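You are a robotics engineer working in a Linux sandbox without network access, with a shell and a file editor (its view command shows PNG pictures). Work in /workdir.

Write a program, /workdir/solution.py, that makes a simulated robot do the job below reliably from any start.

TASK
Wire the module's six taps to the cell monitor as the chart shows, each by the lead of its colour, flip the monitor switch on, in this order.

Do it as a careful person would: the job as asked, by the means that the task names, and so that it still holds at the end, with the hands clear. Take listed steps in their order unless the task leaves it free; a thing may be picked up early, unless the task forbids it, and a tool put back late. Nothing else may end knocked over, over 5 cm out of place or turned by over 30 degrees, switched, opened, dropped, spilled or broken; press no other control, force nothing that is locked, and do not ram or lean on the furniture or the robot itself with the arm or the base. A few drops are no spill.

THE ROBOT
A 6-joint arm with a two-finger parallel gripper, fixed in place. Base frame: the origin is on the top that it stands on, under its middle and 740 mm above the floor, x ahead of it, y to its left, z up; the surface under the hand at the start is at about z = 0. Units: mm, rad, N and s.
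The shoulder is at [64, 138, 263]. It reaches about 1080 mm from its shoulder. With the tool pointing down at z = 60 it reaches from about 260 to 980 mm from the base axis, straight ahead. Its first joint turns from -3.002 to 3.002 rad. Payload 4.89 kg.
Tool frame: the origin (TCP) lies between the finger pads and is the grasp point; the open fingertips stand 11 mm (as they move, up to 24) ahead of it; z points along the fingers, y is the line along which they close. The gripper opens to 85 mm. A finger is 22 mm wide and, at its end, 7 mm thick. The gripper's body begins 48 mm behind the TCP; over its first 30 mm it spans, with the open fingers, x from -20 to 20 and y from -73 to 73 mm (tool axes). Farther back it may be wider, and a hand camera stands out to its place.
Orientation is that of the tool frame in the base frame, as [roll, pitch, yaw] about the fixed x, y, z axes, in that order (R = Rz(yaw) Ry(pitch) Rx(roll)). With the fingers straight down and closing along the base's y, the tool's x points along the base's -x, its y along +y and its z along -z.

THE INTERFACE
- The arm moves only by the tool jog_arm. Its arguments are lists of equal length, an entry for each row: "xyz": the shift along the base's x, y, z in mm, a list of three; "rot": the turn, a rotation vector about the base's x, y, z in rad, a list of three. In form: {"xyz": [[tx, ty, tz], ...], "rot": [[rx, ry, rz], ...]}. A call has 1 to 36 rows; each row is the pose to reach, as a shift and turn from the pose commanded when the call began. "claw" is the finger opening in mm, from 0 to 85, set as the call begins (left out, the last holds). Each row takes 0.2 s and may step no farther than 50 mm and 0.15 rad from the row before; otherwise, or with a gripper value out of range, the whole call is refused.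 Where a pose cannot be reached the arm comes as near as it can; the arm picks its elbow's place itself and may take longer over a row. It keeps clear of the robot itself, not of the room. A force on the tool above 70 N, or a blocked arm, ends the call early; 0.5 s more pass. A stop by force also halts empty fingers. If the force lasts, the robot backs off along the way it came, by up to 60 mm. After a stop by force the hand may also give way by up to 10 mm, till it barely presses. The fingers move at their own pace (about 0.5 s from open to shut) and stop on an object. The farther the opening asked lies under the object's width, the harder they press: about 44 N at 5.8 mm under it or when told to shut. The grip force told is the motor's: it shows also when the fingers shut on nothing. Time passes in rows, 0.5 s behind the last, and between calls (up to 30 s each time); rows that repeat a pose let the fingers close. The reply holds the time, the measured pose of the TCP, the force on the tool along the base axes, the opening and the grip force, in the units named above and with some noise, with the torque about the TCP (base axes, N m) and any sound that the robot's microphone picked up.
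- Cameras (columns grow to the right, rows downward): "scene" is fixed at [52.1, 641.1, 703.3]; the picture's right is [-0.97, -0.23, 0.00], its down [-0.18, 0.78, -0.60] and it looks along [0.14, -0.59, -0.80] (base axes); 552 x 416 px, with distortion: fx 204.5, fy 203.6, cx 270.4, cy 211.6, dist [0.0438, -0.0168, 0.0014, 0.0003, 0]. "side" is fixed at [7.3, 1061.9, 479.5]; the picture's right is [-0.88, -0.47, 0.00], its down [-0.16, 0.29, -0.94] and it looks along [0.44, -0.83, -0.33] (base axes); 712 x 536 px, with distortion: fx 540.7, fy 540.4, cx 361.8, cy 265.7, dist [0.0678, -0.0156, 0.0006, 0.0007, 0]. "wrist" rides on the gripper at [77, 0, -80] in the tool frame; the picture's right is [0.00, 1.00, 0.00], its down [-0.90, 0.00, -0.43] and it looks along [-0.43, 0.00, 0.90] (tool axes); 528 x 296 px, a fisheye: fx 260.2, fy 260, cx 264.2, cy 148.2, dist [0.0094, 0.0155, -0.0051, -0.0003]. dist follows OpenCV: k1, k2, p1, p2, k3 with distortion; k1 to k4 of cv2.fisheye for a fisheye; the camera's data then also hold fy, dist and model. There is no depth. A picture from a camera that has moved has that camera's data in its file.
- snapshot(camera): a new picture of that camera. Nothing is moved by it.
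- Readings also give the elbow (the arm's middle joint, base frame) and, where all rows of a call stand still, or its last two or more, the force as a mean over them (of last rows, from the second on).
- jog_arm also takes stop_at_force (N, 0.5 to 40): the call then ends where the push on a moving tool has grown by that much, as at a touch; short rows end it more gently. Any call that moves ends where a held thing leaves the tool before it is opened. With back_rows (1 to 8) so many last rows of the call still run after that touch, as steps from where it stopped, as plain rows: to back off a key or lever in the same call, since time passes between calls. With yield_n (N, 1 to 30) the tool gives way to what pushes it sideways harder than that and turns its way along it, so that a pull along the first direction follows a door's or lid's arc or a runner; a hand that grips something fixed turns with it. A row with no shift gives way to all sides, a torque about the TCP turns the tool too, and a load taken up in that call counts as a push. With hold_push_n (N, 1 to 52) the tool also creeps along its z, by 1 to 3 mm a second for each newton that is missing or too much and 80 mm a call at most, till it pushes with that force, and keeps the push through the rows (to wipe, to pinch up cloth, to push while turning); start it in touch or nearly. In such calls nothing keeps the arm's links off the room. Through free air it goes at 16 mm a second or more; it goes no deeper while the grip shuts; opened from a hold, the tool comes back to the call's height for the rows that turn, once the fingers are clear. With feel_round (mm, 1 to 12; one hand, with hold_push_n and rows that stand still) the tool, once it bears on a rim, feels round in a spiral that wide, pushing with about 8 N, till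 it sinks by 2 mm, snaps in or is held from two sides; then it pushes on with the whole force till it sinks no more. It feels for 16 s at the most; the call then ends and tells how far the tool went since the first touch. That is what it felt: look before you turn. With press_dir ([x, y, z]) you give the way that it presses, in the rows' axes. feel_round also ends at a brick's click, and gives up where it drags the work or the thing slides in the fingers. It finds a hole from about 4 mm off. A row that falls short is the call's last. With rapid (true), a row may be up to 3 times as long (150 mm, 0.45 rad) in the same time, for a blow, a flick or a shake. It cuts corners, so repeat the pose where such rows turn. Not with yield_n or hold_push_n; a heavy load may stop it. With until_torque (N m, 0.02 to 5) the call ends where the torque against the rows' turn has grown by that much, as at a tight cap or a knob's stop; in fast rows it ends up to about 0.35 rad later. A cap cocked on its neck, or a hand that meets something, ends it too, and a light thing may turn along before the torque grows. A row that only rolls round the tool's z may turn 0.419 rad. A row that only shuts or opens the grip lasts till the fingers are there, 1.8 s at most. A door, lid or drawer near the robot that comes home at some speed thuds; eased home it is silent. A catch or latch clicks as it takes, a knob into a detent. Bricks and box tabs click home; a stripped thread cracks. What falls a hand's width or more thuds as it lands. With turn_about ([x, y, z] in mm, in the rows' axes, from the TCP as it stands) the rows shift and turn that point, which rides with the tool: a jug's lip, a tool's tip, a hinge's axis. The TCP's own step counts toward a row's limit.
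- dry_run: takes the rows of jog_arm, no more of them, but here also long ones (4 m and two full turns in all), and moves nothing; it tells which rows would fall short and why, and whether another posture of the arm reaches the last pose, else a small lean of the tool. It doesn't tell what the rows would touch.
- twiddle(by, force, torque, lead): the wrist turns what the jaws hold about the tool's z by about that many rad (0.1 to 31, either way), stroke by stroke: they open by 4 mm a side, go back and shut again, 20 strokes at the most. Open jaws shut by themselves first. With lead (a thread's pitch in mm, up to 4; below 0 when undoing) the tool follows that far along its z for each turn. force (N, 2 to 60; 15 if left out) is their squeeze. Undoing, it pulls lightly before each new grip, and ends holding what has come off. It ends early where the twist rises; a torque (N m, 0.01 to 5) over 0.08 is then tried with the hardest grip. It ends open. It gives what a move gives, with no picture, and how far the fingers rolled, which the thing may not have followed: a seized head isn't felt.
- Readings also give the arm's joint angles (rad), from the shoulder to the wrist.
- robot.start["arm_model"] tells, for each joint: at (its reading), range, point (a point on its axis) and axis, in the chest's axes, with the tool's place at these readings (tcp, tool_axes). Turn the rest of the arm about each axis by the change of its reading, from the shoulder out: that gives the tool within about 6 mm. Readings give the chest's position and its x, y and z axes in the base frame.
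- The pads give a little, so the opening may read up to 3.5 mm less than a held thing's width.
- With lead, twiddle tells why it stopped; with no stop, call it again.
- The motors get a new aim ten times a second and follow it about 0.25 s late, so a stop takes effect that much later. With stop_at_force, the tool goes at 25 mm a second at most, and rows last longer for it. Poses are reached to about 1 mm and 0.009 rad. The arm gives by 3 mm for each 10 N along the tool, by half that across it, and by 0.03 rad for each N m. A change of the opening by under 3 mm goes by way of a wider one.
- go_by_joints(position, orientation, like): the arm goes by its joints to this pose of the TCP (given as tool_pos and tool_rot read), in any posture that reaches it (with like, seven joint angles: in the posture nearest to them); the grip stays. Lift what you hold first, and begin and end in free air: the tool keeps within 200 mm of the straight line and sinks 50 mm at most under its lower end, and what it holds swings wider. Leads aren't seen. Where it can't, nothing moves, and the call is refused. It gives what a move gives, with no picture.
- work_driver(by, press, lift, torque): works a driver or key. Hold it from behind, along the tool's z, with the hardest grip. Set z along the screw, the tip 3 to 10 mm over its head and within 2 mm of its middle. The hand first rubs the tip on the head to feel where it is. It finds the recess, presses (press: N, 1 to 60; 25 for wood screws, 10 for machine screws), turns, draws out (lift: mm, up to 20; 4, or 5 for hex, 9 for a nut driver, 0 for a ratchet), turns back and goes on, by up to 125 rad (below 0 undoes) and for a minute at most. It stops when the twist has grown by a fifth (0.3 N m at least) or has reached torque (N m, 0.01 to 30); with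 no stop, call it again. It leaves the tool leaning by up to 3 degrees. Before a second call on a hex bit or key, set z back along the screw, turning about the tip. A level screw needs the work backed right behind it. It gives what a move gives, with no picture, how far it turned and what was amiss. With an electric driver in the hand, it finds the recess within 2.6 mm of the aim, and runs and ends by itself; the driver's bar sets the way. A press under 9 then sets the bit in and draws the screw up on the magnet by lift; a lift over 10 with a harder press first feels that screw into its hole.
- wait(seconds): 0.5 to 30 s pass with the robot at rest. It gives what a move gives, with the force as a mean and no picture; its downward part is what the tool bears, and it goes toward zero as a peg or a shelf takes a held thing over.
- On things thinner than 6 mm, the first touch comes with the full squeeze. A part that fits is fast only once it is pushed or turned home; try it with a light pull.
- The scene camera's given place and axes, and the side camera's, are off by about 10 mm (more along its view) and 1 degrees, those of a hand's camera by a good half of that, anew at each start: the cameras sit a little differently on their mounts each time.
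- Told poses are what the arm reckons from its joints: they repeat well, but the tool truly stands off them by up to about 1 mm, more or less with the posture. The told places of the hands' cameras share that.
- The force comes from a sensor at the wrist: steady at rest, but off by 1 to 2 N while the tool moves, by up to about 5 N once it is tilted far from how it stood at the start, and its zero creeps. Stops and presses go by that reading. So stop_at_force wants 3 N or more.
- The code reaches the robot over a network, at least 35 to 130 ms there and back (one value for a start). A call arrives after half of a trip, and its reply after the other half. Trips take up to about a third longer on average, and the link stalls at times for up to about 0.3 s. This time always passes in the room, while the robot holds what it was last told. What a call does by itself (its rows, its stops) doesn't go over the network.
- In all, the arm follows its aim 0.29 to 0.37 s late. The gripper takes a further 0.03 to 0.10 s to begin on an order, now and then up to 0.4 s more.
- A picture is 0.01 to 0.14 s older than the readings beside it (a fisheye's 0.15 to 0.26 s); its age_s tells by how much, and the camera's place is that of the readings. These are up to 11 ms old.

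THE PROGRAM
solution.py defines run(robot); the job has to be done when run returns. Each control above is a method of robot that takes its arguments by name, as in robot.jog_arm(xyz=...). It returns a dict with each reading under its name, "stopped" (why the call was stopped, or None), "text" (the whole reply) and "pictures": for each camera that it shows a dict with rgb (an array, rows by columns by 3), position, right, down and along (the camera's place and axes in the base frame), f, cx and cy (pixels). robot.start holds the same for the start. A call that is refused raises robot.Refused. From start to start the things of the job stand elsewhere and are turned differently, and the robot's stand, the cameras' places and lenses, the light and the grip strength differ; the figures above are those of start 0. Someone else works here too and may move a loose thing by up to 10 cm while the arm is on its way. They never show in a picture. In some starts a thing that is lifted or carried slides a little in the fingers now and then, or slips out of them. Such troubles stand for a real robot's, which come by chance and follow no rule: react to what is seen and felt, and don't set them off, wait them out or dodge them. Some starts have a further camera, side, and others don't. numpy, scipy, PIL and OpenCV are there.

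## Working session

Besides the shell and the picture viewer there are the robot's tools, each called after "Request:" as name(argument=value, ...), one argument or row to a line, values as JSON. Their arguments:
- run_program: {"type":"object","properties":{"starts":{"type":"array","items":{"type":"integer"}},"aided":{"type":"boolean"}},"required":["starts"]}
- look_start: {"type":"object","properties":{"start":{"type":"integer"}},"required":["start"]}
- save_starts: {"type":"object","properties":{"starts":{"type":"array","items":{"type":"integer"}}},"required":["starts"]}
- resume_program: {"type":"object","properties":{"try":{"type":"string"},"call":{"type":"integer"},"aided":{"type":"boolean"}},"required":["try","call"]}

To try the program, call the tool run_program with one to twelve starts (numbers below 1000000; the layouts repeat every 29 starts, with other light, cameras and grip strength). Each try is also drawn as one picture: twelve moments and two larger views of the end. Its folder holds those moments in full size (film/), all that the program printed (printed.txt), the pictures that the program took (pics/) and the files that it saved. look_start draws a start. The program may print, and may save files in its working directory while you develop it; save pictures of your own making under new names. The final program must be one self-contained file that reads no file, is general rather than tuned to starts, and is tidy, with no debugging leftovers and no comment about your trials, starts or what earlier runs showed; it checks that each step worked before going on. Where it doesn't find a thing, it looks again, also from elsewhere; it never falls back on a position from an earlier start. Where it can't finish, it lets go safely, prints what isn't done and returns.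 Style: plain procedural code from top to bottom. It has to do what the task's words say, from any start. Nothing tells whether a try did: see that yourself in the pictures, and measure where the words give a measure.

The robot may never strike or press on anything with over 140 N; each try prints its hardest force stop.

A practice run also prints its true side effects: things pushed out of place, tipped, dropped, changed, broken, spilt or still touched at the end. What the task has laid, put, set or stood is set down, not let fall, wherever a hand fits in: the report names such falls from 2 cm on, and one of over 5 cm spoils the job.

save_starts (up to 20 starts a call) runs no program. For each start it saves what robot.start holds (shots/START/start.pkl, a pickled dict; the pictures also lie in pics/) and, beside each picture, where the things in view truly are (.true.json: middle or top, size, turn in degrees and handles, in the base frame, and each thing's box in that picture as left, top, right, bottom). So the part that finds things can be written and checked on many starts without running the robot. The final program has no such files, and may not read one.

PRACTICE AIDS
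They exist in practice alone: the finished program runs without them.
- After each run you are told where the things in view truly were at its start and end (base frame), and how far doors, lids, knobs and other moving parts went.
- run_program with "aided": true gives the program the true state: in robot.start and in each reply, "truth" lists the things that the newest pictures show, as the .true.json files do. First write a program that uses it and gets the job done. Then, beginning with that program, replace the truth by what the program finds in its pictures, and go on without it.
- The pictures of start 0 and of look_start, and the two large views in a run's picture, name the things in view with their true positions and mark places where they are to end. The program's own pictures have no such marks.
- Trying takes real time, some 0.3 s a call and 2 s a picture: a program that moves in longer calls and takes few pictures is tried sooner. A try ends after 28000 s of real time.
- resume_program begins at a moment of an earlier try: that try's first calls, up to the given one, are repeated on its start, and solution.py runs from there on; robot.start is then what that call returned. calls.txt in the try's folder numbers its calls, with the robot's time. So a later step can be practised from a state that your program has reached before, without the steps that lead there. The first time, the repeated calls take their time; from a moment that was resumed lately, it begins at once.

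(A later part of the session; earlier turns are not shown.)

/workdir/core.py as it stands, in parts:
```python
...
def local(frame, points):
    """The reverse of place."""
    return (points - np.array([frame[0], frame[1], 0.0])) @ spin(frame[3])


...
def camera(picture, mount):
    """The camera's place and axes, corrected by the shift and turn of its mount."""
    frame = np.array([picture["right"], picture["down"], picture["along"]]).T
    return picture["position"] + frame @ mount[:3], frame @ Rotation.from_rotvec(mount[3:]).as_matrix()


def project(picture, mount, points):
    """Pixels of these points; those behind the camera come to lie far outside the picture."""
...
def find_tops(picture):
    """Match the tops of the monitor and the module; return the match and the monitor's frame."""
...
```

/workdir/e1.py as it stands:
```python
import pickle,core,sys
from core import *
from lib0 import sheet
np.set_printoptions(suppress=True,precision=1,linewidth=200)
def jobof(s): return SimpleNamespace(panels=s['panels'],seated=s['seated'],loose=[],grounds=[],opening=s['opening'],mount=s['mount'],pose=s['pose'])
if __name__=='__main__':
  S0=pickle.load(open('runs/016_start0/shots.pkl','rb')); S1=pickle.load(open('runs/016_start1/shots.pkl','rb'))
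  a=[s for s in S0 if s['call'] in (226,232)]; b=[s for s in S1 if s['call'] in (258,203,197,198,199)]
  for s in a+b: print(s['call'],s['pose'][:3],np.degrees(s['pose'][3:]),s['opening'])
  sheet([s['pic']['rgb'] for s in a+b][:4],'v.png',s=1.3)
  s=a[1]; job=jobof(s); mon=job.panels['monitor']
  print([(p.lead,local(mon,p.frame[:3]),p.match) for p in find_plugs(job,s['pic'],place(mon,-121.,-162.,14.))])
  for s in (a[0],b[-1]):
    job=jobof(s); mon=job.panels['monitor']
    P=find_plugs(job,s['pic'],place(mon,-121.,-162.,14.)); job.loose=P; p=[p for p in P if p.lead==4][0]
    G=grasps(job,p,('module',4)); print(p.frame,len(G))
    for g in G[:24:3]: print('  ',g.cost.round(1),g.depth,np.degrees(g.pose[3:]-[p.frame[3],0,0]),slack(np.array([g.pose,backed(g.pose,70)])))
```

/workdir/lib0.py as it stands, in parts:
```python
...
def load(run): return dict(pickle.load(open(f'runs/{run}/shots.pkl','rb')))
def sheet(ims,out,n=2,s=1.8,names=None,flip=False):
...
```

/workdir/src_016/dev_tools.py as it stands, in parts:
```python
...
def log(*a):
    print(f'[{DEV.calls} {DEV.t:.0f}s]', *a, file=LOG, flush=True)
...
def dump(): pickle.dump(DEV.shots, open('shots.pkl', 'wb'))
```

Request:
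run_program(
  starts=[29,31,32,33,34,35,36,37,38,47],
  aided=true,
)

```text
start 29: the program ran to its end; ended at 534 s after 321 calls; force stops 0; side effects: none; picture: runs/021_start29/film.png
truly, at the start (base frame, mm): black lead middle [240.0, 561.0, 10.0]; black plug middle [220.0, 424.0, 14.0], turned -180.0 degrees; black plug middle [260.0, 424.0, 14.0], turned 180.0 degrees; brown lead middle [384.0, 561.0, 10.0]; brown plug middle [364.0, 424.0, 14.0], turned -180.0 degrees; brown plug middle [404.0, 424.0, 14.0], turned 180.0 degrees; red lead middle [312.0, 561.0, 10.0]; red plug middle [292.0, 424.0, 14.0], turned -180.0 degrees; red plug middle [332.0, 424.0, 14.0], turned 180.0 degrees; orange lead middle [312.0, -311.0, 10.0]; orange plug middle [292.0, -174.0, 14.0], turned 0.0 degrees; orange plug middle [332.0, -174.0, 14.0], turned 0.0 degrees; yellow lead middle [240.0, -311.0, 10.0]; yellow plug middle [220.0, -174.0, 14.0], turned 0.0 degrees; yellow plug middle [260.0, -174.0, 14.0], turned 0.0 degrees; green lead middle [384.0, -311.0, 10.0]
truly, at the end (base frame, mm): black lead middle [217.0, 212.0, 19.0]; black plug middle [332.0, 85.0, 50.0], turned -91.0 degrees; black plug middle [334.0, 334.0, 50.0], turned -90.0 degrees; brown lead middle [236.0, 121.0, 23.0]; brown plug middle [331.0, 51.0, 50.0], turned 89.0 degrees; brown plug middle [333.0, 232.0, 50.0], turned -90.0 degrees; red lead middle [249.0, 143.0, 20.0]; red plug middle [331.0, 16.0, 50.0], turned -90.0 degrees; red plug middle [334.0, 300.0, 50.0], turned -90.0 degrees; orange lead middle [245.0, 125.0, 36.0]; orange plug middle [333.0, 199.0, 50.0], turned 89.0 degrees; orange plug middle [331.0, -17.0, 50.0], turned -91.0 degrees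; yellow lead middle [226.0, 113.0, 27.0]; yellow plug middle [334.0, 266.0, 50.0], turned -90.0 degrees; yellow plug middle [330.0, -51.0, 50.0], turned -91.0 degrees; green lead middle [233.0, 55.0, 43.0]

start 31: the program ran to its end; ended at 570 s after 341 calls; force stops 0; side effects: none; picture: runs/021_start31/film.png
truly, at the start (base frame, mm): black lead middle [224.0, 624.0, 10.0]; black plug middle [217.0, 486.0, 14.0], turned -175.0 degrees; black plug middle [257.0, 489.0, 14.0], turned -175.0 degrees; brown lead middle [367.0, 637.0, 10.0]; brown plug middle [360.0, 499.0, 14.0], turned -175.0 degrees; brown plug middle [400.0, 503.0, 14.0], turned -175.0 degrees; red lead middle [296.0, 631.0, 10.0]; red plug middle [288.0, 492.0, 14.0], turned -175.0 degrees; red plug middle [328.0, 496.0, 14.0], turned -175.0 degrees; orange lead middle [312.0, -261.0, 10.0]; orange plug middle [292.0, -124.0, 14.0], turned 0.0 degrees; orange plug middle [332.0, -124.0, 14.0], turned 0.0 degrees; yellow lead middle [240.0, -261.0, 10.0]; yellow plug middle [220.0, -124.0, 14.0], turned 0.0 degrees; yellow plug middle [260.0, -124.0, 14.0], turned 0.0 degrees; green lead middle [384.0, -261.0, 10.0]
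truly, at the end (base frame, mm): black lead middle [211.0, 262.0, 20.0]; black plug middle [328.0, 135.0, 50.0], turned -90.0 degrees; black plug middle [328.0, 385.0, 50.0], turned -90.0 degrees; brown lead middle [231.0, 153.0, 26.0]; brown plug middle [328.0, 101.0, 50.0], turned 90.0 degrees; brown plug middle [328.0, 283.0, 50.0], turned -90.0 degrees; red lead middle [248.0, 208.0, 33.0]; red plug middle [328.0, 67.0, 50.0], turned -91.0 degrees; red plug middle [328.0, 351.0, 50.0], turned -89.0 degrees; orange lead middle [232.0, 166.0, 44.0]; orange plug middle [328.0, 249.0, 50.0], turned 90.0 degrees; orange plug middle [328.0, 33.0, 50.0], turned -91.0 degrees; yellow lead middle [245.0, 159.0, 46.0]; yellow plug middle [328.0, 317.0, 50.0], turned -90.0 degrees; yellow plug middle [328.0, -1.0, 50.0], turned -91.0 degrees; green lead middle [231.0, 89.0, 30.0]

start 32: the program ran to its end; ended at 539 s after 319 calls; force stops 0; side effects: none; picture: runs/021_start32/film.png
truly, at the start (base frame, mm): black lead middle [-73.0, 381.0, 10.0]; black plug middle [18.0, 277.0, 14.0], turned -130.0 degrees; black plug middle [44.0, 307.0, 14.0], turned -130.0 degrees; brown lead middle [20.0, 491.0, 10.0]; brown plug middle [112.0, 386.0, 14.0], turned -130.0 degrees; brown plug middle [138.0, 417.0, 14.0], turned -130.0 degrees; red lead middle [-26.0, 436.0, 10.0]; red plug middle [65.0, 332.0, 14.0], turned -130.0 degrees; red plug middle [91.0, 362.0, 14.0], turned -130.0 degrees; orange lead middle [617.0, -176.0, 10.0]; orange plug middle [506.0, -93.0, 14.0], turned 45.0 degrees; orange plug middle [535.0, -65.0, 14.0], turned 45.0 degrees; yellow lead middle [566.0, -227.0, 10.0]; yellow plug middle [455.0, -144.0, 14.0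], turned 45.0 degrees; yellow plug middle [484.0, -116.0, 14.0], turned 45.0 degrees; green lead middle [668.0, -125.0, 10.0]
truly, at the end (base frame, mm): black lead middle [184.0, 114.0, 21.0]; black plug middle [349.0, 115.0, 50.0], turned -45.0 degrees; black plug middle [172.0, 292.0, 50.0], turned -44.0 degrees; brown lead middle [244.0, 88.0, 27.0]; brown plug middle [373.0, 91.0, 50.0], turned -48.0 degrees; brown plug middle [244.0, 220.0, 50.0], turned -45.0 degrees; red lead middle [211.0, 93.0, 25.0]; red plug middle [397.0, 67.0, 50.0], turned -45.0 degrees; red plug middle [196.0, 268.0, 50.0], turned -45.0 degrees; orange lead middle [266.0, 84.0, 36.0]; orange plug middle [268.0, 196.0, 50.0], turned -43.0 degrees; orange plug middle [421.0, 43.0, 50.0], turned -46.0 degrees; yellow lead middle [256.0, 58.0, 30.0]; yellow plug middle [220.0, 244.0, 50.0], turned -44.0 degrees; yellow plug middle [445.0, 19.0, 50.0], turned -46.0 degrees; green lead middle [297.0, 41.0, 34.0]

start 33: the program ran to its end; ended at 743 s after 431 calls; force stops 0; side effects: none; picture: runs/021_start33/film.png
truly, at the start (base frame, mm): black lead middle [238.0, 18.0, 10.0]; black plug middle [217.0, -119.0, 14.0], turned 180.0 degrees; black plug middle [257.0, -119.0, 14.0], turned 180.0 degrees; brown lead middle [382.0, 17.0, 10.0]; brown plug middle [361.0, -120.0, 14.0], turned 180.0 degrees; brown plug middle [401.0, -120.0, 14.0], turned 180.0 degrees; red lead middle [310.0, 18.0, 10.0]; red plug middle [289.0, -119.0, 14.0], turned 180.0 degrees; red plug middle [329.0, -119.0, 14.0], turned 180.0 degrees; orange lead middle [312.0, -861.0, 10.0]; orange plug middle [292.0, -724.0, 14.0], turned 0.0 degrees; orange plug middle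 [332.0, -724.0, 14.0], turned 0.0 degrees; yellow lead middle [240.0, -861.0, 10.0]; yellow plug middle [220.0, -724.0, 14.0], turned 0.0 degrees; yellow plug middle [260.0, -724.0, 14.0], turned 0.0 degrees; green lead middle [384.0, -861.0, 10.0]
truly, at the end (base frame, mm): black lead middle [179.0, -340.0, 20.0]; black plug middle [293.0, -462.0, 50.0], turned -91.0 degrees; black plug middle [301.0, -213.0, 50.0], turned -91.0 degrees; brown lead middle [194.0, -406.0, 27.0]; brown plug middle [294.0, -497.0, 50.0], turned 88.0 degrees; brown plug middle [299.0, -315.0, 50.0], turned -91.0 degrees; red lead middle [202.0, -382.0, 29.0]; red plug middle [293.0, -531.0, 50.0], turned -91.0 degrees; red plug middle [300.0, -247.0, 50.0], turned -91.0 degrees; orange lead middle [192.0, -442.0, 33.0]; orange plug middle [298.0, -349.0, 50.0], turned 90.0 degrees; orange plug middle [292.0, -564.0, 50.0], turned -92.0 degrees; yellow lead middle [213.0, -438.0, 42.0]; yellow plug middle [300.0, -281.0, 50.0], turned -92.0 degrees; yellow plug middle [291.0, -598.0, 50.0], turned -92.0 degrees; green lead middle [194.0, -493.0, 32.0]

start 34: the program ran to its end; ended at 599 s after 349 calls; force stops 0; side effects: none; picture: runs/021_start34/film.png
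truly, at the start (base frame, mm): black lead middle [585.0, 278.0, 10.0]; black plug middle [482.0, 186.0, 14.0], turned 140.0 degrees; black plug middle [513.0, 160.0, 14.0], turned 140.0 degrees; brown lead middle [696.0, 186.0, 10.0]; brown plug middle [593.0, 94.0, 14.0], turned 140.0 degrees; brown plug middle [623.0, 68.0, 14.0], turned 140.0 degrees; red lead middle [640.0, 232.0, 10.0]; red plug middle [537.0, 140.0, 14.0], turned 140.0 degrees; red plug middle [568.0, 114.0, 14.0], turned 140.0 degrees; orange lead middle [36.0, -405.0, 10.0]; orange plug middle [119.0, -294.0, 14.0], turned -45.0 degrees; orange plug middle [147.0, -323.0, 14.0], turned -45.0 degrees; yellow lead middle [-15.0, -354.0, 10.0]; yellow plug middle [68.0, -243.0, 14.0], turned -45.0 degrees; yellow plug middle [96.0, -272.0, 14.0], turned -45.0 degrees; green lead middle [87.0, -456.0, 10.0]
truly, at the end (base frame, mm): black lead middle [331.0, 40.0, 22.0]; black plug middle [324.0, -132.0, 50.0], turned -136.0 degrees; black plug middle [503.0, 43.0, 50.0], turned -135.0 degrees; brown lead middle [288.0, -15.0, 28.0]; brown plug middle [300.0, -156.0, 50.0], turned 43.0 degrees; brown plug middle [430.0, -29.0, 50.0], turned -135.0 degrees; red lead middle [321.0, -24.0, 32.0]; red plug middle [276.0, -180.0, 50.0], turned -137.0 degrees; red plug middle [478.0, 19.0, 50.0], turned -134.0 degrees; orange lead middle [252.0, -53.0, 26.0]; orange plug middle [405.0, -52.0, 50.0], turned 45.0 degrees; orange plug middle [251.0, -203.0, 50.0], turned -136.0 degrees; yellow lead middle [299.0, -75.0, 56.0]; yellow plug middle [454.0, -5.0, 50.0], turned -136.0 degrees; yellow plug middle [227.0, -227.0, 50.0], turned -136.0 degrees; green lead middle [221.0, -94.0, 31.0]

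start 35: the program ran to its end; ended at 1145 s after 620 calls; force stops 0; side effects: none; picture: runs/021_start35/film.png
truly, at the start (base frame, mm): black lead middle [602.0, 262.0, 10.0]; black plug middle [491.0, 180.0, 14.0], turned 135.0 degrees; black plug middle [519.0, 151.0, 14.0], turned 135.0 degrees; brown lead middle [704.0, 161.0, 10.0]; brown plug middle [593.0, 78.0, 14.0], turned 135.0 degrees; brown plug middle [621.0, 50.0, 14.0], turned 135.0 degrees; red lead middle [653.0, 211.0, 10.0]; red plug middle [542.0, 129.0, 14.0], turned 135.0 degrees; red plug middle [570.0, 100.0, 14.0], turned 135.0 degrees; orange lead middle [36.0, -405.0, 10.0]; orange plug middle [119.0, -294.0, 14.0], turned -45.0 degrees; orange plug middle [147.0, -322.0, 14.0], turned -45.0 degrees; yellow lead middle [-15.0, -354.0, 10.0]; yellow plug middle [68.0, -243.0, 14.0], turned -45.0 degrees; yellow plug middle [96.0, -272.0, 14.0], turned -45.0 degrees; green lead middle [87.0, -456.0, 10.0]
truly, at the end (base frame, mm): black lead middle [325.0, 52.0, 22.0]; black plug middle [318.0, -122.0, 50.0], turned -135.0 degrees; black plug middle [494.0, 55.0, 50.0], turned -135.0 degrees; brown lead middle [279.0, -4.0, 30.0]; brown plug middle [294.0, -146.0, 50.0], turned 44.0 degrees; brown plug middle [422.0, -17.0, 50.0], turned -134.0 degrees; red lead middle [312.0, -11.0, 36.0]; red plug middle [270.0, -170.0, 50.0], turned -136.0 degrees; red plug middle [470.0, 31.0, 50.0], turned -134.0 degrees; orange lead middle [247.0, -41.0, 30.0]; orange plug middle [398.0, -41.0, 50.0], turned 45.0 degrees; orange plug middle [246.0, -194.0, 50.0], turned -136.0 degrees; yellow lead middle [262.0, -36.0, 43.0]; yellow plug middle [222.0, -218.0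, 50.0], turned -136.0 degrees; green lead middle [7.0, -335.0, 12.0]; green plug middle [141.0, -379.0, 14.0], turned 71.0 degrees

start 36: the program ran to its end; ended at 603 s after 369 calls; force stops 0; side effects: none; picture: runs/021_start36/film.png
truly, at the start (base frame, mm): black lead middle [224.0, 710.0, 10.0]; black plug middle [207.0, 573.0, 14.0], turned -179.0 degrees; black plug middle [247.0, 574.0, 14.0], turned -179.0 degrees; brown lead middle [368.0, 714.0, 10.0]; brown plug middle [351.0, 576.0, 14.0], turned -179.0 degrees; brown plug middle [391.0, 577.0, 14.0], turned -179.0 degrees; red lead middle [296.0, 712.0, 10.0]; red plug middle [279.0, 575.0, 14.0], turned -179.0 degrees; red plug middle [319.0, 576.0, 14.0], turned -179.0 degrees; orange lead middle [312.0, -161.0, 10.0]; orange plug middle [292.0, -24.0, 14.0], turned 0.0 degrees; orange plug middle [332.0, -24.0, 14.0], turned 0.0 degrees; yellow lead middle [240.0, -161.0, 10.0]; yellow plug middle [220.0, -24.0, 14.0], turned 0.0 degrees; yellow plug middle [260.0, -24.0, 14.0], turned 0.0 degrees; green lead middle [384.0, -161.0, 10.0]
truly, at the end (base frame, mm): black lead middle [210.0, 359.0, 22.0]; black plug middle [328.0, 235.0, 50.0], turned -90.0 degrees; black plug middle [328.0, 485.0, 50.0], turned -90.0 degrees; brown lead middle [222.0, 300.0, 28.0]; brown plug middle [328.0, 201.0, 50.0], turned 89.0 degrees; brown plug middle [328.0, 383.0, 50.0], turned -89.0 degrees; red lead middle [247.0, 310.0, 34.0]; red plug middle [328.0, 167.0, 50.0], turned -91.0 degrees; red plug middle [328.0, 451.0, 50.0], turned -89.0 degrees; orange lead middle [222.0, 239.0, 26.0]; orange plug middle [328.0, 349.0, 50.0], turned 90.0 degrees; orange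 plug middle [328.0, 133.0, 50.0], turned -91.0 degrees; yellow lead middle [243.0, 265.0, 38.0]; yellow plug middle [328.0, 417.0, 50.0], turned 86.0 degrees; yellow plug middle [328.0, 99.0, 50.0], turned -91.0 degrees; green lead middle [249.0, 198.0, 37.0]

start 37: the program ran to its end; ended at 824 s after 513 calls; force stops 0; side effects: none; picture: runs/021_start37/film.png
truly, at the start (base frame, mm): black lead middle [593.0, 293.0, 10.0]; black plug middle [493.0, 197.0, 14.0], turned 142.0 degrees; black plug middle [525.0, 173.0, 14.0], turned 142.0 degrees; brown lead middle [707.0, 205.0, 10.0]; brown plug middle [606.0, 109.0, 14.0], turned 142.0 degrees; brown plug middle [638.0, 84.0, 14.0], turned 142.0 degrees; red lead middle [650.0, 249.0, 10.0]; red plug middle [550.0, 153.0, 14.0], turned 142.0 degrees; red plug middle [581.0, 128.0, 14.0], turned 142.0 degrees; orange lead middle [33.0, -401.0, 10.0]; orange plug middle [117.0, -291.0, 14.0], turned -46.0 degrees; orange plug middle [145.0, -320.0, 14.0], turned -46.0 degrees; yellow lead middle [-17.0, -350.0, 10.0]; yellow plug middle [66.0, -240.0, 14.0], turned -46.0 degrees; yellow plug middle [94.0, -268.0, 14.0], turned -46.0 degrees; green lead middle [83.0, -453.0, 10.0]
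truly, at the end (base frame, mm): black lead middle [322.0, 50.0, 23.0]; black plug middle [314.0, -124.0, 50.0], turned -136.0 degrees; black plug middle [492.0, 51.0, 50.0], turned -135.0 degrees; brown lead middle [278.0, -5.0, 31.0]; brown plug middle [289.0, -147.0, 50.0], turned 43.0 degrees; brown plug middle [419.0, -21.0, 50.0], turned -135.0 degrees; red lead middle [309.0, -13.0, 37.0]; red plug middle [265.0, -171.0, 50.0], turned -137.0 degrees; red plug middle [468.0, 27.0, 50.0], turned -135.0 degrees; orange lead middle [240.0, -42.0, 30.0]; orange plug middle [395.0, -44.0, 50.0], turned 43.0 degrees; orange plug middle [241.0, -195.0, 50.0], turned -137.0 degrees; yellow lead middle [-5.0, -368.0, 10.0]; yellow plug middle [67.0, -239.0, 14.0], turned -40.0 degrees; yellow plug middle [124.0, -333.0, 14.0], turned -91.0 degrees; green lead middle [85.0, -451.0, 10.0]

start 38: the program ran to its end; ended at 975 s after 511 calls; force stops 4, the hardest at 70 N; side effects: none; picture: runs/021_start38/film.png
truly, at the start (base frame, mm): black lead middle [617.0, 277.0, 10.0]; black plug middle [502.0, 198.0, 14.0], turned 133.0 degrees; black plug middle [529.0, 169.0, 14.0], turned 133.0 degrees; brown lead middle [714.0, 171.0, 10.0]; brown plug middle [600.0, 93.0, 14.0], turned 133.0 degrees; brown plug middle [627.0, 63.0, 14.0], turned 133.0 degrees; red lead middle [666.0, 224.0, 10.0]; red plug middle [551.0, 145.0, 14.0], turned 133.0 degrees; red plug middle [578.0, 116.0, 14.0], turned 133.0 degrees; orange lead middle [36.0, -405.0, 10.0]; orange plug middle [119.0, -294.0, 14.0], turned -45.0 degrees; orange plug middle [147.0, -322.0, 14.0], turned -45.0 degrees; yellow lead middle [-15.0, -354.0, 10.0]; yellow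 plug middle [68.0, -243.0, 14.0], turned -45.0 degrees; yellow plug middle [96.0, -272.0, 14.0], turned -45.0 degrees; green lead middle [87.0, -456.0, 10.0]
truly, at the end (base frame, mm): black lead middle [334.0, 37.0, 23.0]; black plug middle [328.0, -136.0, 50.0], turned -135.0 degrees; black plug middle [504.0, 40.0, 50.0], turned -135.0 degrees; brown lead middle [287.0, -16.0, 29.0]; brown plug middle [303.0, -160.0, 50.0], turned 44.0 degrees; brown plug middle [432.0, -32.0, 50.0], turned -134.0 degrees; red lead middle [301.0, -2.0, 28.0]; red plug middle [279.0, -184.0, 50.0], turned -136.0 degrees; red plug middle [480.0, 16.0, 50.0], turned -135.0 degrees; orange lead middle [269.0, -54.0, 45.0]; orange plug middle [408.0, -56.0, 50.0], turned 45.0 degrees; orange plug middle [255.0, -208.0, 50.0], turned -136.0 degrees; yellow lead middle [133.0, -320.0, 23.0]; yellow plug middle [47.0, -251.0, 14.0], turned 6.0 degrees; yellow plug middle [231.0, -233.0, 50.0], turned -135.0 degrees; green lead middle [87.0, -456.0, 10.0]

start 47: the program ran to its end; ended at 631 s after 349 calls; force stops 0; side effects: none; picture: runs/021_start47/film.png
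truly, at the start (base frame, mm): black lead middle [567.0, 227.0, 10.0]; black plug middle [455.0, 144.0, 14.0], turned 135.0 degrees; black plug middle [484.0, 116.0, 14.0], turned 135.0 degrees; brown lead middle [668.0, 125.0, 10.0]; brown plug middle [557.0, 42.0, 14.0], turned 135.0 degrees; brown plug middle [586.0, 14.0, 14.0], turned 135.0 degrees; red lead middle [618.0, 176.0, 10.0]; red plug middle [506.0, 93.0, 14.0], turned 135.0 degrees; red plug middle [535.0, 65.0, 14.0], turned 135.0 degrees; orange lead middle [1.0, -440.0, 10.0]; orange plug middle [83.0, -330.0, 14.0], turned -45.0 degrees; orange plug middle [112.0, -358.0, 14.0], turned -45.0 degrees; yellow lead middle [-50.0, -389.0, 10.0]; yellow plug middle [32.0, -279.0, 14.0], turned -45.0 degrees; yellow plug middle [61.0, -307.0, 14.0], turned -45.0 degrees; green lead middle [51.0, -491.0, 10.0]
truly, at the end (base frame, mm): black lead middle [298.0, 0.0, 20.0]; black plug middle [292.0, -172.0, 50.0], turned -135.0 degrees; black plug middle [469.0, 5.0, 50.0], turned -135.0 degrees; brown lead middle [256.0, -72.0, 25.0]; brown plug middle [268.0, -196.0, 50.0], turned 45.0 degrees; brown plug middle [397.0, -67.0, 50.0], turned -135.0 degrees; red lead middle [285.0, -61.0, 33.0]; red plug middle [244.0, -220.0, 50.0], turned -135.0 degrees; red plug middle [445.0, -19.0, 50.0], turned -134.0 degrees; orange lead middle [237.0, -78.0, 41.0]; orange plug middle [373.0, -91.0, 50.0], turned 45.0 degrees; orange plug middle [220.0, -244.0, 50.0], turned -135.0 degrees; yellow lead middle [251.0, -93.0, 41.0]; yellow plug middle [421.0, -43.0, 50.0], turned -135.0 degrees; yellow plug middle [196.0, -268.0, 50.0], turned -135.0 degrees; green lead middle [185.0, -130.0, 30.0]
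```

```bash
cd /workdir; cat > st.sh <<'E'
#!/bin/bash
# st.sh RUN : one summary per start
for d in runs/$1_start*; do f=$d/log.txt
echo "$(basename $d) end=$(date -r $f +%H:%M) done=$(grep -c DONE $f) fetch=$(grep -c FETCH $f) takeF=$(grep -c 'take_up False' $f) plugF=$(grep -c 'plug_in.*False' $f) felt=$(grep -c ' felt' $f) worked=$(grep -c ' worked' $f) noroute=$(grep -c 'no route' $f) oor=$(grep -c 'out of reach' $f) $(grep -h -e Unfinished: -e Error $f | cut -c1-90)"
done
E
chmod +x st.sh; ./st.sh 021
```

```text
021_start29 end=01:03 done=1 fetch=0 takeF=0 plugF=0 felt=0 worked=1 noroute=0 oor=0 
021_start31 end=01:05 done=1 fetch=1 takeF=0 plugF=0 felt=0 worked=0 noroute=0 oor=0 
021_start32 end=01:03 done=1 fetch=0 takeF=0 plugF=0 felt=0 worked=1 noroute=3 oor=0 
021_start33 end=01:10 done=1 fetch=2 takeF=3 plugF=1 felt=0 worked=1 noroute=0 oor=1 
021_start34 end=01:07 done=1 fetch=1 takeF=0 plugF=0 felt=1 worked=5 noroute=0 oor=0 
021_start35 end=01:26 done=0 fetch=4 takeF=2 plugF=13 felt=2 worked=6 noroute=54 oor=0 <run_path>.Unfinished: green
021_start36 end=01:06 done=1 fetch=1 takeF=3 plugF=0 felt=2 worked=5 noroute=0 oor=0 
021_start37 end=01:09 done=0 fetch=14 takeF=1 plugF=0 felt=1 worked=4 noroute=0 oor=0 <run_path>.Unfinished: yellow
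021_start38 end=01:13 done=0 fetch=1 takeF=14 plugF=0 felt=3 worked=11 noroute=0 oor=1 <run_path>.Unfinished: yellow
021_start47 end=01:07 done=1 fetch=1 takeF=0 plugF=0 felt=2 worked=5 noroute=1 oor=0 
```

```bash
cd /workdir; show(){ grep -v -e 'before \[' -e 'take_up True' -e 'pushed' runs/021_start$1/log.txt | sed 's/\.0\b//g' | awk "/search $2/{f=1} f" | cut -c1-175 | head -$3; }; echo == 35; show 35 yellow 46; echo == 37; show 37 yellow 16; echo == 38; show 38 yellow 32
```

```text
== 35
[222 359s] search yellow [([-103.5, -164.7, 91.5], 0.9), ([-63.3, -165.5, 90.4], 0.89)] truth (-102,-177,14|90,90) (-62,-177,14|91,90)
[226 363s]  hover ([-63.5, -165.7, 91], 0.9, 'd', 19, 'ypr', [-0, 0, 12], 'cost', 39.6, '')
[240 388s]    worked [ 2.3  0.3 -0.6] F [-16.  -3.  -6.] gap 11.6 
[242 391s]  plug_in ('monitor', 4) True roll 18
[245 395s] search yellow [([-95.4, -164.3, 30.7], 0.89)] truth (-105,-172,14|-151,90) (-10,-51,50|-0,89)
[251 408s]  hover ([-96.4, -165.1, 30.6], 0.89, 'd', 10, 'ypr', [-40, -45, 8], 'cost', 20.3, 'FETCH')
[265 434s]  set_down [ -27.1 -193.8  -69.4]
[269 441s] search yellow [([-93.8, -165.4, -18.5], 0.85)] truth (-100,-167,32|98,21) (-10,-52,50|1,89)
[275 453s]  hover ([-98.6, -164.7, -20.5], 0.66, 'd', 22, 'ypr', [-20, -35, -8], 'cost', 25.3, 'FETCH')
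[278 457s]  take_up False gap 29.9
[281 462s] search yellow [([-105.5, -168.4, 20.8], 0.9)] truth (-116,-173,14|5,90) (-10,-52,50|1,90)
[288 477s]  hover ([-107.4, -168.7, 20.8], 0.89, 'd', 22, 'ypr', [-40, -45, 0], 'cost', 28.2, 'FETCH')
[302 499s]  set_down [ -21.3 -184.2  -49.2]
[305 505s] search yellow [([-18.3, -177.8, -41.4], 0.81)] truth (-26,-171,16|-37,87) (-10,-52,50|1,90)
[309 512s]  hover ([-18.2, -179.3, -40.1], 0.84, 'd', 24, 'ypr', [-12, -10, 0], 'cost', 8, '')
[318 532s]    drawn [-148.71  343.2    95.  ] 0
[325 558s]    felt [-1.2 -0.3 -3.5] F [-8.  1.  3.] gap 11.2 
[327 560s]    worked [ 2.  -0.3 -4.5] F [-17.   3.   4.] gap 11.2 
[329 563s]  plug_in ('module', 4) True roll 0
[332 569s] search green [([41.3, -166.1, 89.8], 0.86), ([81.1, -166.2, 90.4], 0.85)] truth 
[338 582s]  hover ([80.8, -167.4, 90.4], 0.79, 'd', 67, 'ypr', [-140, 25, 0], 'cost', 14.7, 'FETCH')
[352 609s]  set_down [   5.8 -167.9   25.4]
[356 618s] search green [([23.9, -166.3, 80.5], 0.86), ([2.5, -160.4, 43], 0.85)] truth 
[360 622s]  hover ([23.9, -165.4, 81], 0.87, 'd', 19, 'ypr', [0, 0, 0], 'cost', 30.1, '')
[366 634s]    no route [-38. -89.   0.] [68.78 -0.78  0.    0.21]
[366 634s]    no route [-38.  -89.6   0. ] [68.63 -0.78  0.    0.24]
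[366 634s]    no route [-38.  -90.3   0. ] [68.46 -0.78  0.    0.28]
[366 634s]    no route [-38.  -90.9   0. ] [68.26 -0.78  0.    0.31]
[366 634s]  plug_in ('monitor', 5) False roll 0
[373 658s]  set_down [  73.8 -234.1   -9. ]
[376 661s] search green [([-0.2, -158, 50.4], 0.87), ([74, -225.9, 9.7], 0.86)] truth 
[380 667s]  hover ([74.4, -225.8, 11], 0.88, 'd', 19, 'ypr', [-0, 0, 0], 'cost', 28.9, '')
[387 679s]    no route [-38. -89.   0.] [68.78 -0.78  0.    0.21]
[387 679s]    no route [-38.  -89.6   0. ] [68.63 -0.78  0.    0.24]
[387 679s]    no route [-38.  -90.3   0. ] [68.46 -0.78  0.    0.28]
[387 679s]    no route [-38.  -90.9   0. ] [68.26 -0.78  0.    0.31]
[387 679s]  plug_in ('monitor', 5) False roll 0
[394 700s]  set_down [  39.2 -202.1   26. ]
[397 702s] search green [([38.8, -199.8, 26.4], 0.87), ([-2.1, -157, 54.6], 0.86)] truth 
[401 707s]  hover ([38.7, -200.2, 27], 0.87, 'd', 19, 'ypr', [-0, 0, 0], 'cost', 29.2, '')
[408 719s]    no route [-38. -89.   0.] [68.78 -0.78  0.    0.21]
[408 719s]    no route [-38.  -89.6   0. ] [68.63 -0.78  0.    0.24]
[408 719s]    no route [-38.  -90.3   0. ] [68.46 -0.78  0.    0.28]
[408 719s]    no route [-38.  -90.9   0. ] [68.26 -0.78  0.    0.31]
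[408 719s]  plug_in ('monitor', 5) False roll 0
[415 740s]  set_down [  65.7 -220.2   27. ]
== 37
[211 344s] search yellow [([-100.4, -160.7, 89.9], 0.9), ([-61.1, -160.9, 91.2], 0.9)] truth (-102,-174,14|90,90) (-62,-174,14|91,90)
[217 358s]  hover ([-61, -160.9, 91.2], 0.89, 'd', 22, 'ypr', [0, 0, 12], 'cost', 7.1, 'FETCH')
[231 380s]  set_down [  14.3 -174.3   76.2]
[234 382s] search yellow [([-100.7, -160.6, 90.5], 0.91), ([14.9, -174.3, 76.3], 0.9)] truth (-102,-174,14|90,90) (12,-187,14|77,90)
[240 393s]  hover ([15, -173.9, 76.3], 0.89, 'd', 16, 'ypr', [-0, 0, 0], 'cost', 1.3, 'FETCH')
[252 413s]  set_down [ -10.6 -152.2   61.3]
[255 415s] search yellow [([-100.4, -160.3, 89.9], 0.91), ([-10.8, -153.2, 63.4], 0.9)] truth (-102,-174,14|90,90) (-17,-165,14|64,90)
[261 426s]  hover ([-10.8, -152.9, 63.4], 0.89, 'd', 16, 'ypr', [-0, 0, 4], 'cost', 2.5, 'FETCH')
[273 445s]  set_down [  16.1 -166.4   63.4]
[276 447s] search yellow [([-100.5, -160.5, 89.9], 0.91), ([16.2, -166.1, 64.6], 0.89)] truth (-102,-174,14|90,90) (11,-178,14|65,90)
[282 459s]  hover ([15.9, -166.6, 64.6], 0.86, 'd', 16, 'ypr', [0, 0, 0], 'cost', 1.1, 'FETCH')
[296 482s]  set_down [ -11.2 -153.7   64.6]
[299 483s] search yellow [([-101, -160.5, 90.5], 0.92), ([-10.8, -153.3, 65.3], 0.89)] truth (-102,-174,14|90,90) (-17,-165,14|66,90)
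[305 494s]  hover ([-11, -153, 65.9], 0.88, 'd', 16, 'ypr', [-20, 0, 0], 'cost', 4.4, 'FETCH')
[319 517s]  set_down [  16.4 -165.2   60.9]
[322 519s] search yellow [([-100.7, -160.7, 89.9], 0.92), ([17.8, -162.6, 61.5], 0.89)] truth (-102,-173,14|91,90) (12,-174,14|62,90)
== 38
[240 411s] search yellow [([-78.7, -162.5, 90.3], 0.9), ([-118.6, -162.2, 91.3], 0.9)] truth (-118,-174,14|90,90) (-78,-174,14|91,90)
[244 416s]  hover ([-78.9, -162.7, 90.9], 0.89, 'd', 24, 'ypr', [0, 0, 12], 'cost', 9.4, '')
[250 426s]     ['stopped in row 3: the force on the tool passed its limit at 70 N (the readings are from af']
[254 435s]  take_up False gap 19.8
[257 437s] search yellow [([-118.5, -162, 90.8], 0.91), ([-79.3, -162.2, 90.8], 0.9)] truth (-118,-174,14|90,90) (-78,-174,14|91,90)
[261 443s]  hover ([-79.7, -163.1, 91.5], 0.9, 'd', 24, 'ypr', [12, 0, 8], 'cost', 15.2, '')
[275 474s]    felt [-5.1  2.4 -4. ] F [-1.  0. -1.] gap 11.2 
[277 476s]    worked [-4.3  3.2 -4.7] F [-18.  -3.   3.] gap 11.2 
[278 478s]    worked [-4.   3.1 -4.3] F [-20.  -2.  -4.] gap 11.2 
[279 480s]    worked [-2.8  2.3 -3. ] F [-19.  -2.  -4.] gap 11.2 
[280 482s]    worked [ 1.7  1.7 -0.7] F [-17.  -2.  -4.] gap 11.2 
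[282 485s]  plug_in ('monitor', 4) True roll 22
[285 489s] search yellow [([-131.2, -159, 113.6], 0.89)] truth (-127,-169,14|113,90) (-10,-51,50|0,90)
[291 500s]  hover ([-130.3, -158.1, 112.3], 0.83, 'd', 127, 'ypr', [-125, -25, 0], 'cost', 9.1, 'FETCH')
[305 526s]  set_down [ -55.2 -143.5  107.3]
[308 532s] search yellow [([-114.3, -181.6, 130.2], 0.91)] truth (-106,-191,14|130,90) (-10,-51,50|0,90)
[313 545s]  hover ([-113.3, -183.4, 131.5], 0.84, 'd', 22, 'ypr', [25, 18, 8], 'cost', 14.1, '')
[318 556s]     ['stopped in row 4: the held thing left the tool; the commanded pose is now the measured one']
[321 561s]  take_up False gap 32
[325 570s] search yellow [([-115.7, -182.5, 133.9], 0.91)] truth (-107,-192,14|134,90) (-10,-51,50|0,90)
[330 582s]  hover ([-114.5, -184.9, 135.1], 0.84, 'd', 22, 'ypr', [25, 18, 8], 'cost', 18.8, '')
[336 594s]     ['stopped in row 4: the force on the tool passed its limit at 70 N (the readings are from af']
[340 603s]  take_up False gap 32
[344 612s] search yellow [([-115.5, -180.2, 131.5], 0.9)] truth (-108,-189,14|131,90) (-10,-51,50|0,90)
[349 625s]  hover ([-114.2, -181.7, 131.6], 0.83, 'd', 22, 'ypr', [25, 18, 8], 'cost', 24.8, '')
[356 638s]     ['stopped in row 4: the held thing left the tool; the commanded pose is now the measured one']
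[359 642s]  take_up False gap 32
[363 652s] search yellow [([-117.2, -180.7, 133.9], 0.91)] truth (-109,-189,14|134,90) (-10,-51,50|0,90)
[368 664s]  hover ([-115.7, -182.9, 135.1], 0.83, 'd', 22, 'ypr', [25, 18, 8], 'cost', 30.8, '')
[374 676s]     ['stopped in row 2: the force on the tool passed its limit at 70 N (the readings are from af']
[378 684s]  take_up False gap 32
[382 694s] search yellow [([-120, -180.2, 135.7], 0.92)] truth (-111,-189,14|136,90) (-10,-51,50|0,90)
```

```bash
cd /workdir; ls shots | sort -n | tr '\n' ' '; cat > e7.py <<'E'
import pickle,json,glob,os
from core import *
np.set_printoptions(suppress=True,precision=1,linewidth=200)
out={}
for k in range(29):
    d=f'shots/{k}'
    if not os.path.exists(d): continue
    st=pickle.load(open(d+'/start.pkl','rb')); res=[]
    for cam in ('scene',):
        pic=dict(st['pictures'][cam]); T=json.load(open(f'{d}/pics/000_{cam}.true.json'))['things']
        T=[t for t in T if 'plug' in t['name'] and t.get('box')]
        P=np.array([t['centre'] for t in T]); U=np.array([[(t['box'][0]+t['box'][2])/2,(t['box'][1]+t['box'][3])/2] for t in T])
        m=least_squares(lambda v:np.r_[(project(pic,v,P)-U).ravel(),0.3*v/np.r_[10,10,14,.017,.017,.017]],np.zeros(6)).x
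        pos,fr=camera(pic,m); pic.update(position=pos,right=fr[:,0],down=fr[:,1],along=fr[:,2])
        sc,mon=find_tops(pic); res.append((sc,mon))
    sc,mon=res[0]; out[k]=mon
    c=local(mon,np.array([[152,-210,0],[152,130,0.]]))[:,:2]
    print(k,len(T),round(sc,2),mon[:2].round(),round(np.degrees(mon[3])),'corners',c.round().tolist())
pickle.dump(out,open('mons.pkl','wb'))
E
python e7.py; grep -h monitor.\\[ runs/021_start*/log.txt | cut -c1-60
```

```text
0 1 2 3 4 5 6 7 8 9 10 11 12 13 14 15 16 17 18 19 20 21 22 23 24 25 26 27 28 0 6 0.77 [352. -18.] 1 corners [[-204.0, -189.0], [-198.0, 151.0]]
1 8 0.8 [ 267. -202.] -44 corners [[-77.0, -85.0], [-313.0, 159.0]]
2 7 0.78 [347.  46.] 1 corners [[-200.0, -253.0], [-194.0, 87.0]]
3 4 0.83 [413.  74.] 45 corners [[-385.0, -16.0], [-145.0, 224.0]]
4 10 0.82 [ 301. -551.] -2 corners [[-161.0, 335.0], [-173.0, 675.0]]
5 4 0.81 [ 277. -192.] -45 corners [[-76.0, -101.0], [-316.0, 139.0]]
6 6 0.84 [ 263. -184.] -45 corners [[-60.0, -97.0], [-300.0, 143.0]]
7 10 0.74 [346. 146.] 1 corners [[-200.0, -353.0], [-194.0, -13.0]]
8 4 0.82 [ 260. -188.] -46 corners [[-59.0, -93.0], [-304.0, 144.0]]
9 4 0.85 [ 277. -204.] -45 corners [[-84.0, -93.0], [-324.0, 147.0]]
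10 4 0.7 [ 259. -185.] -42 corners [[-63.0, -90.0], [-290.0, 162.0]]
11 10 0.81 [345. 150.] 1 corners [[-200.0, -357.0], [-194.0, -17.0]]
12 4 0.73 [ 269. -190.] -45 corners [[-68.0, -97.0], [-308.0, 143.0]]
13 10 0.84 [346. 146.] 1 corners [[-200.0, -353.0], [-194.0, -13.0]]
14 8 0.86 [ 259. -192.] -43 corners [[-66.0, -86.0], [-297.0, 163.0]]
15 4 0.84 [ 276. -206.] -46 corners [[-83.0, -93.0], [-328.0, 144.0]]
16 4 0.83 [ 257. -186.] -46 corners [[-55.0, -93.0], [-300.0, 144.0]]
17 10 0.81 [ 313. -551.] -2 corners [[-173.0, 335.0], [-185.0, 675.0]]
18 5 0.82 [ 235. -240.] -45 corners [[-80.0, -37.0], [-320.0, 203.0]]
19 4 0.85 [ 274. -201.] -45 corners [[-80.0, -93.0], [-320.0, 147.0]]
20 4 0.84 [ 277. -200.] -46 corners [[-79.0, -97.0], [-324.0, 140.0]]
21 4 0.82 [ 278. -207.] -44 corners [[-89.0, -89.0], [-325.0, 155.0]]
22 4 0.86 [ 277. -198.] -45 corners [[-80.0, -97.0], [-320.0, 143.0]]
23 4 0.84 [ 240. -235.] -45 corners [[-80.0, -45.0], [-320.0, 195.0]]
24 4 0.77 [340.  56.] 0 corners [[-188.0, -266.0], [-188.0, 74.0]]
25 4 0.86 [ 257. -190.] -45 corners [[-60.0, -89.0], [-300.0, 151.0]]
26 4 0.84 [ 277. -204.] -45 corners [[-84.0, -93.0], [-324.0, 147.0]]
27 10 0.85 [340. 148.] 0 corners [[-188.0, -358.0], [-188.0, -18.0]]
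28 4 0.78 [ 277. -200.] -46 corners [[-79.0, -97.0], [-324.0, 140.0]]
[24 30s] monitor [342.72   0.48  49.79   0.18] [  3.16 250.2
[24 30s] monitor [340.21  50.59  49.73   0.55] [  2.39 249.9
[21 27s] monitor [416.94  61.31  50.3   44.99] [  0.01 249.8
[24 31s] monitor [ 304.75 -547.59   49.95   -1.49] [ -0.3  2
[24 32s] monitor [ 271.99 -198.98   50.25  -45.55] [  0.22 2
[24 30s] monitor [ 265.27 -188.92   49.98  -44.79] [  0.68 2
[24 30s] monitor [339.84 149.99  49.95   0.44] [  1.7  249.8
[24 29s] monitor [ 261.36 -190.76   49.92  -45.6 ] [ -0.14 2
[24 32s] monitor [ 274.47 -204.29   49.54  -45.29] [ -1.32 2
[24 31s] monitor [ 238.73 -239.92   49.59  -44.94] [  0.11 2
```

```bash
cd /workdir; python - <<'E'
from e1 import *
S=pickle.load(open('runs/021_start38/shots.pkl','rb'))
sel=[s for s in S if s['call'] in (244,257,313,325)]
sheet([s['pic']['rgb'] for s in sel],'v.png',n=2,s=1.2,names=[s['call'] for s in sel])
E
sed -n '244,254p;313,321p' runs/021_start38/calls.txt | tr '\n' ';'; grep -h "stopped in\|out of reach" runs/021_start3[0-7]/log.txt runs/021_start[24]*/log.txt | cut -c1-150
```

```text
244 415.8 s snapshot;245 418.0 s jog_arm;246 420.6 s jog_arm;247 422.2 s jog_arm;248 423.5 s jog_arm;249 424.9 s jog_arm;250 426.3 s jog_arm;251 428.1 s jog_arm;252 432.0 s jog_arm;253 434.0 s jog_arm;254 435.1 s jog_arm;313 545.5 s snapshot;314 547.8 s jog_arm;315 551.6 s jog_arm;316 552.9 s jog_arm;317 554.9 s jog_arm;318 556.1 s jog_arm;319 557.3 s jog_arm;320 559.5 s jog_arm;321 560.6 s jog_arm;[333 562s]     ['heard: click', 'stopped in row 21: the torque grew by the amount asked; the commanded pose is now the meas']
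[311 531s]     ['heard: click', 'stopped in row 21: the torque grew by the amount asked; the commanded pose is now the meas']
[110 171s]     ["out of reach, approached as far as the arm can: row 3 (row 3: the arm would meet the robot's body; s"]
[423 735s]     ['heard: click', 'stopped in row 21: the torque grew by the amount asked; the commanded pose is now the meas']
[341 590s]     ['heard: click', 'stopped in row 21: the torque grew by the amount asked; the commanded pose is now the meas']
[361 595s]     ['heard: click', 'stopped in row 21: the torque grew by the amount asked; the commanded pose is now the meas']
[313 526s]     ['heard: click', 'stopped in row 21: the torque grew by the amount asked; the commanded pose is now the meas']
[341 623s]     ['heard: click', 'stopped in row 21: the torque grew by the amount asked; the commanded pose is now the meas']
```

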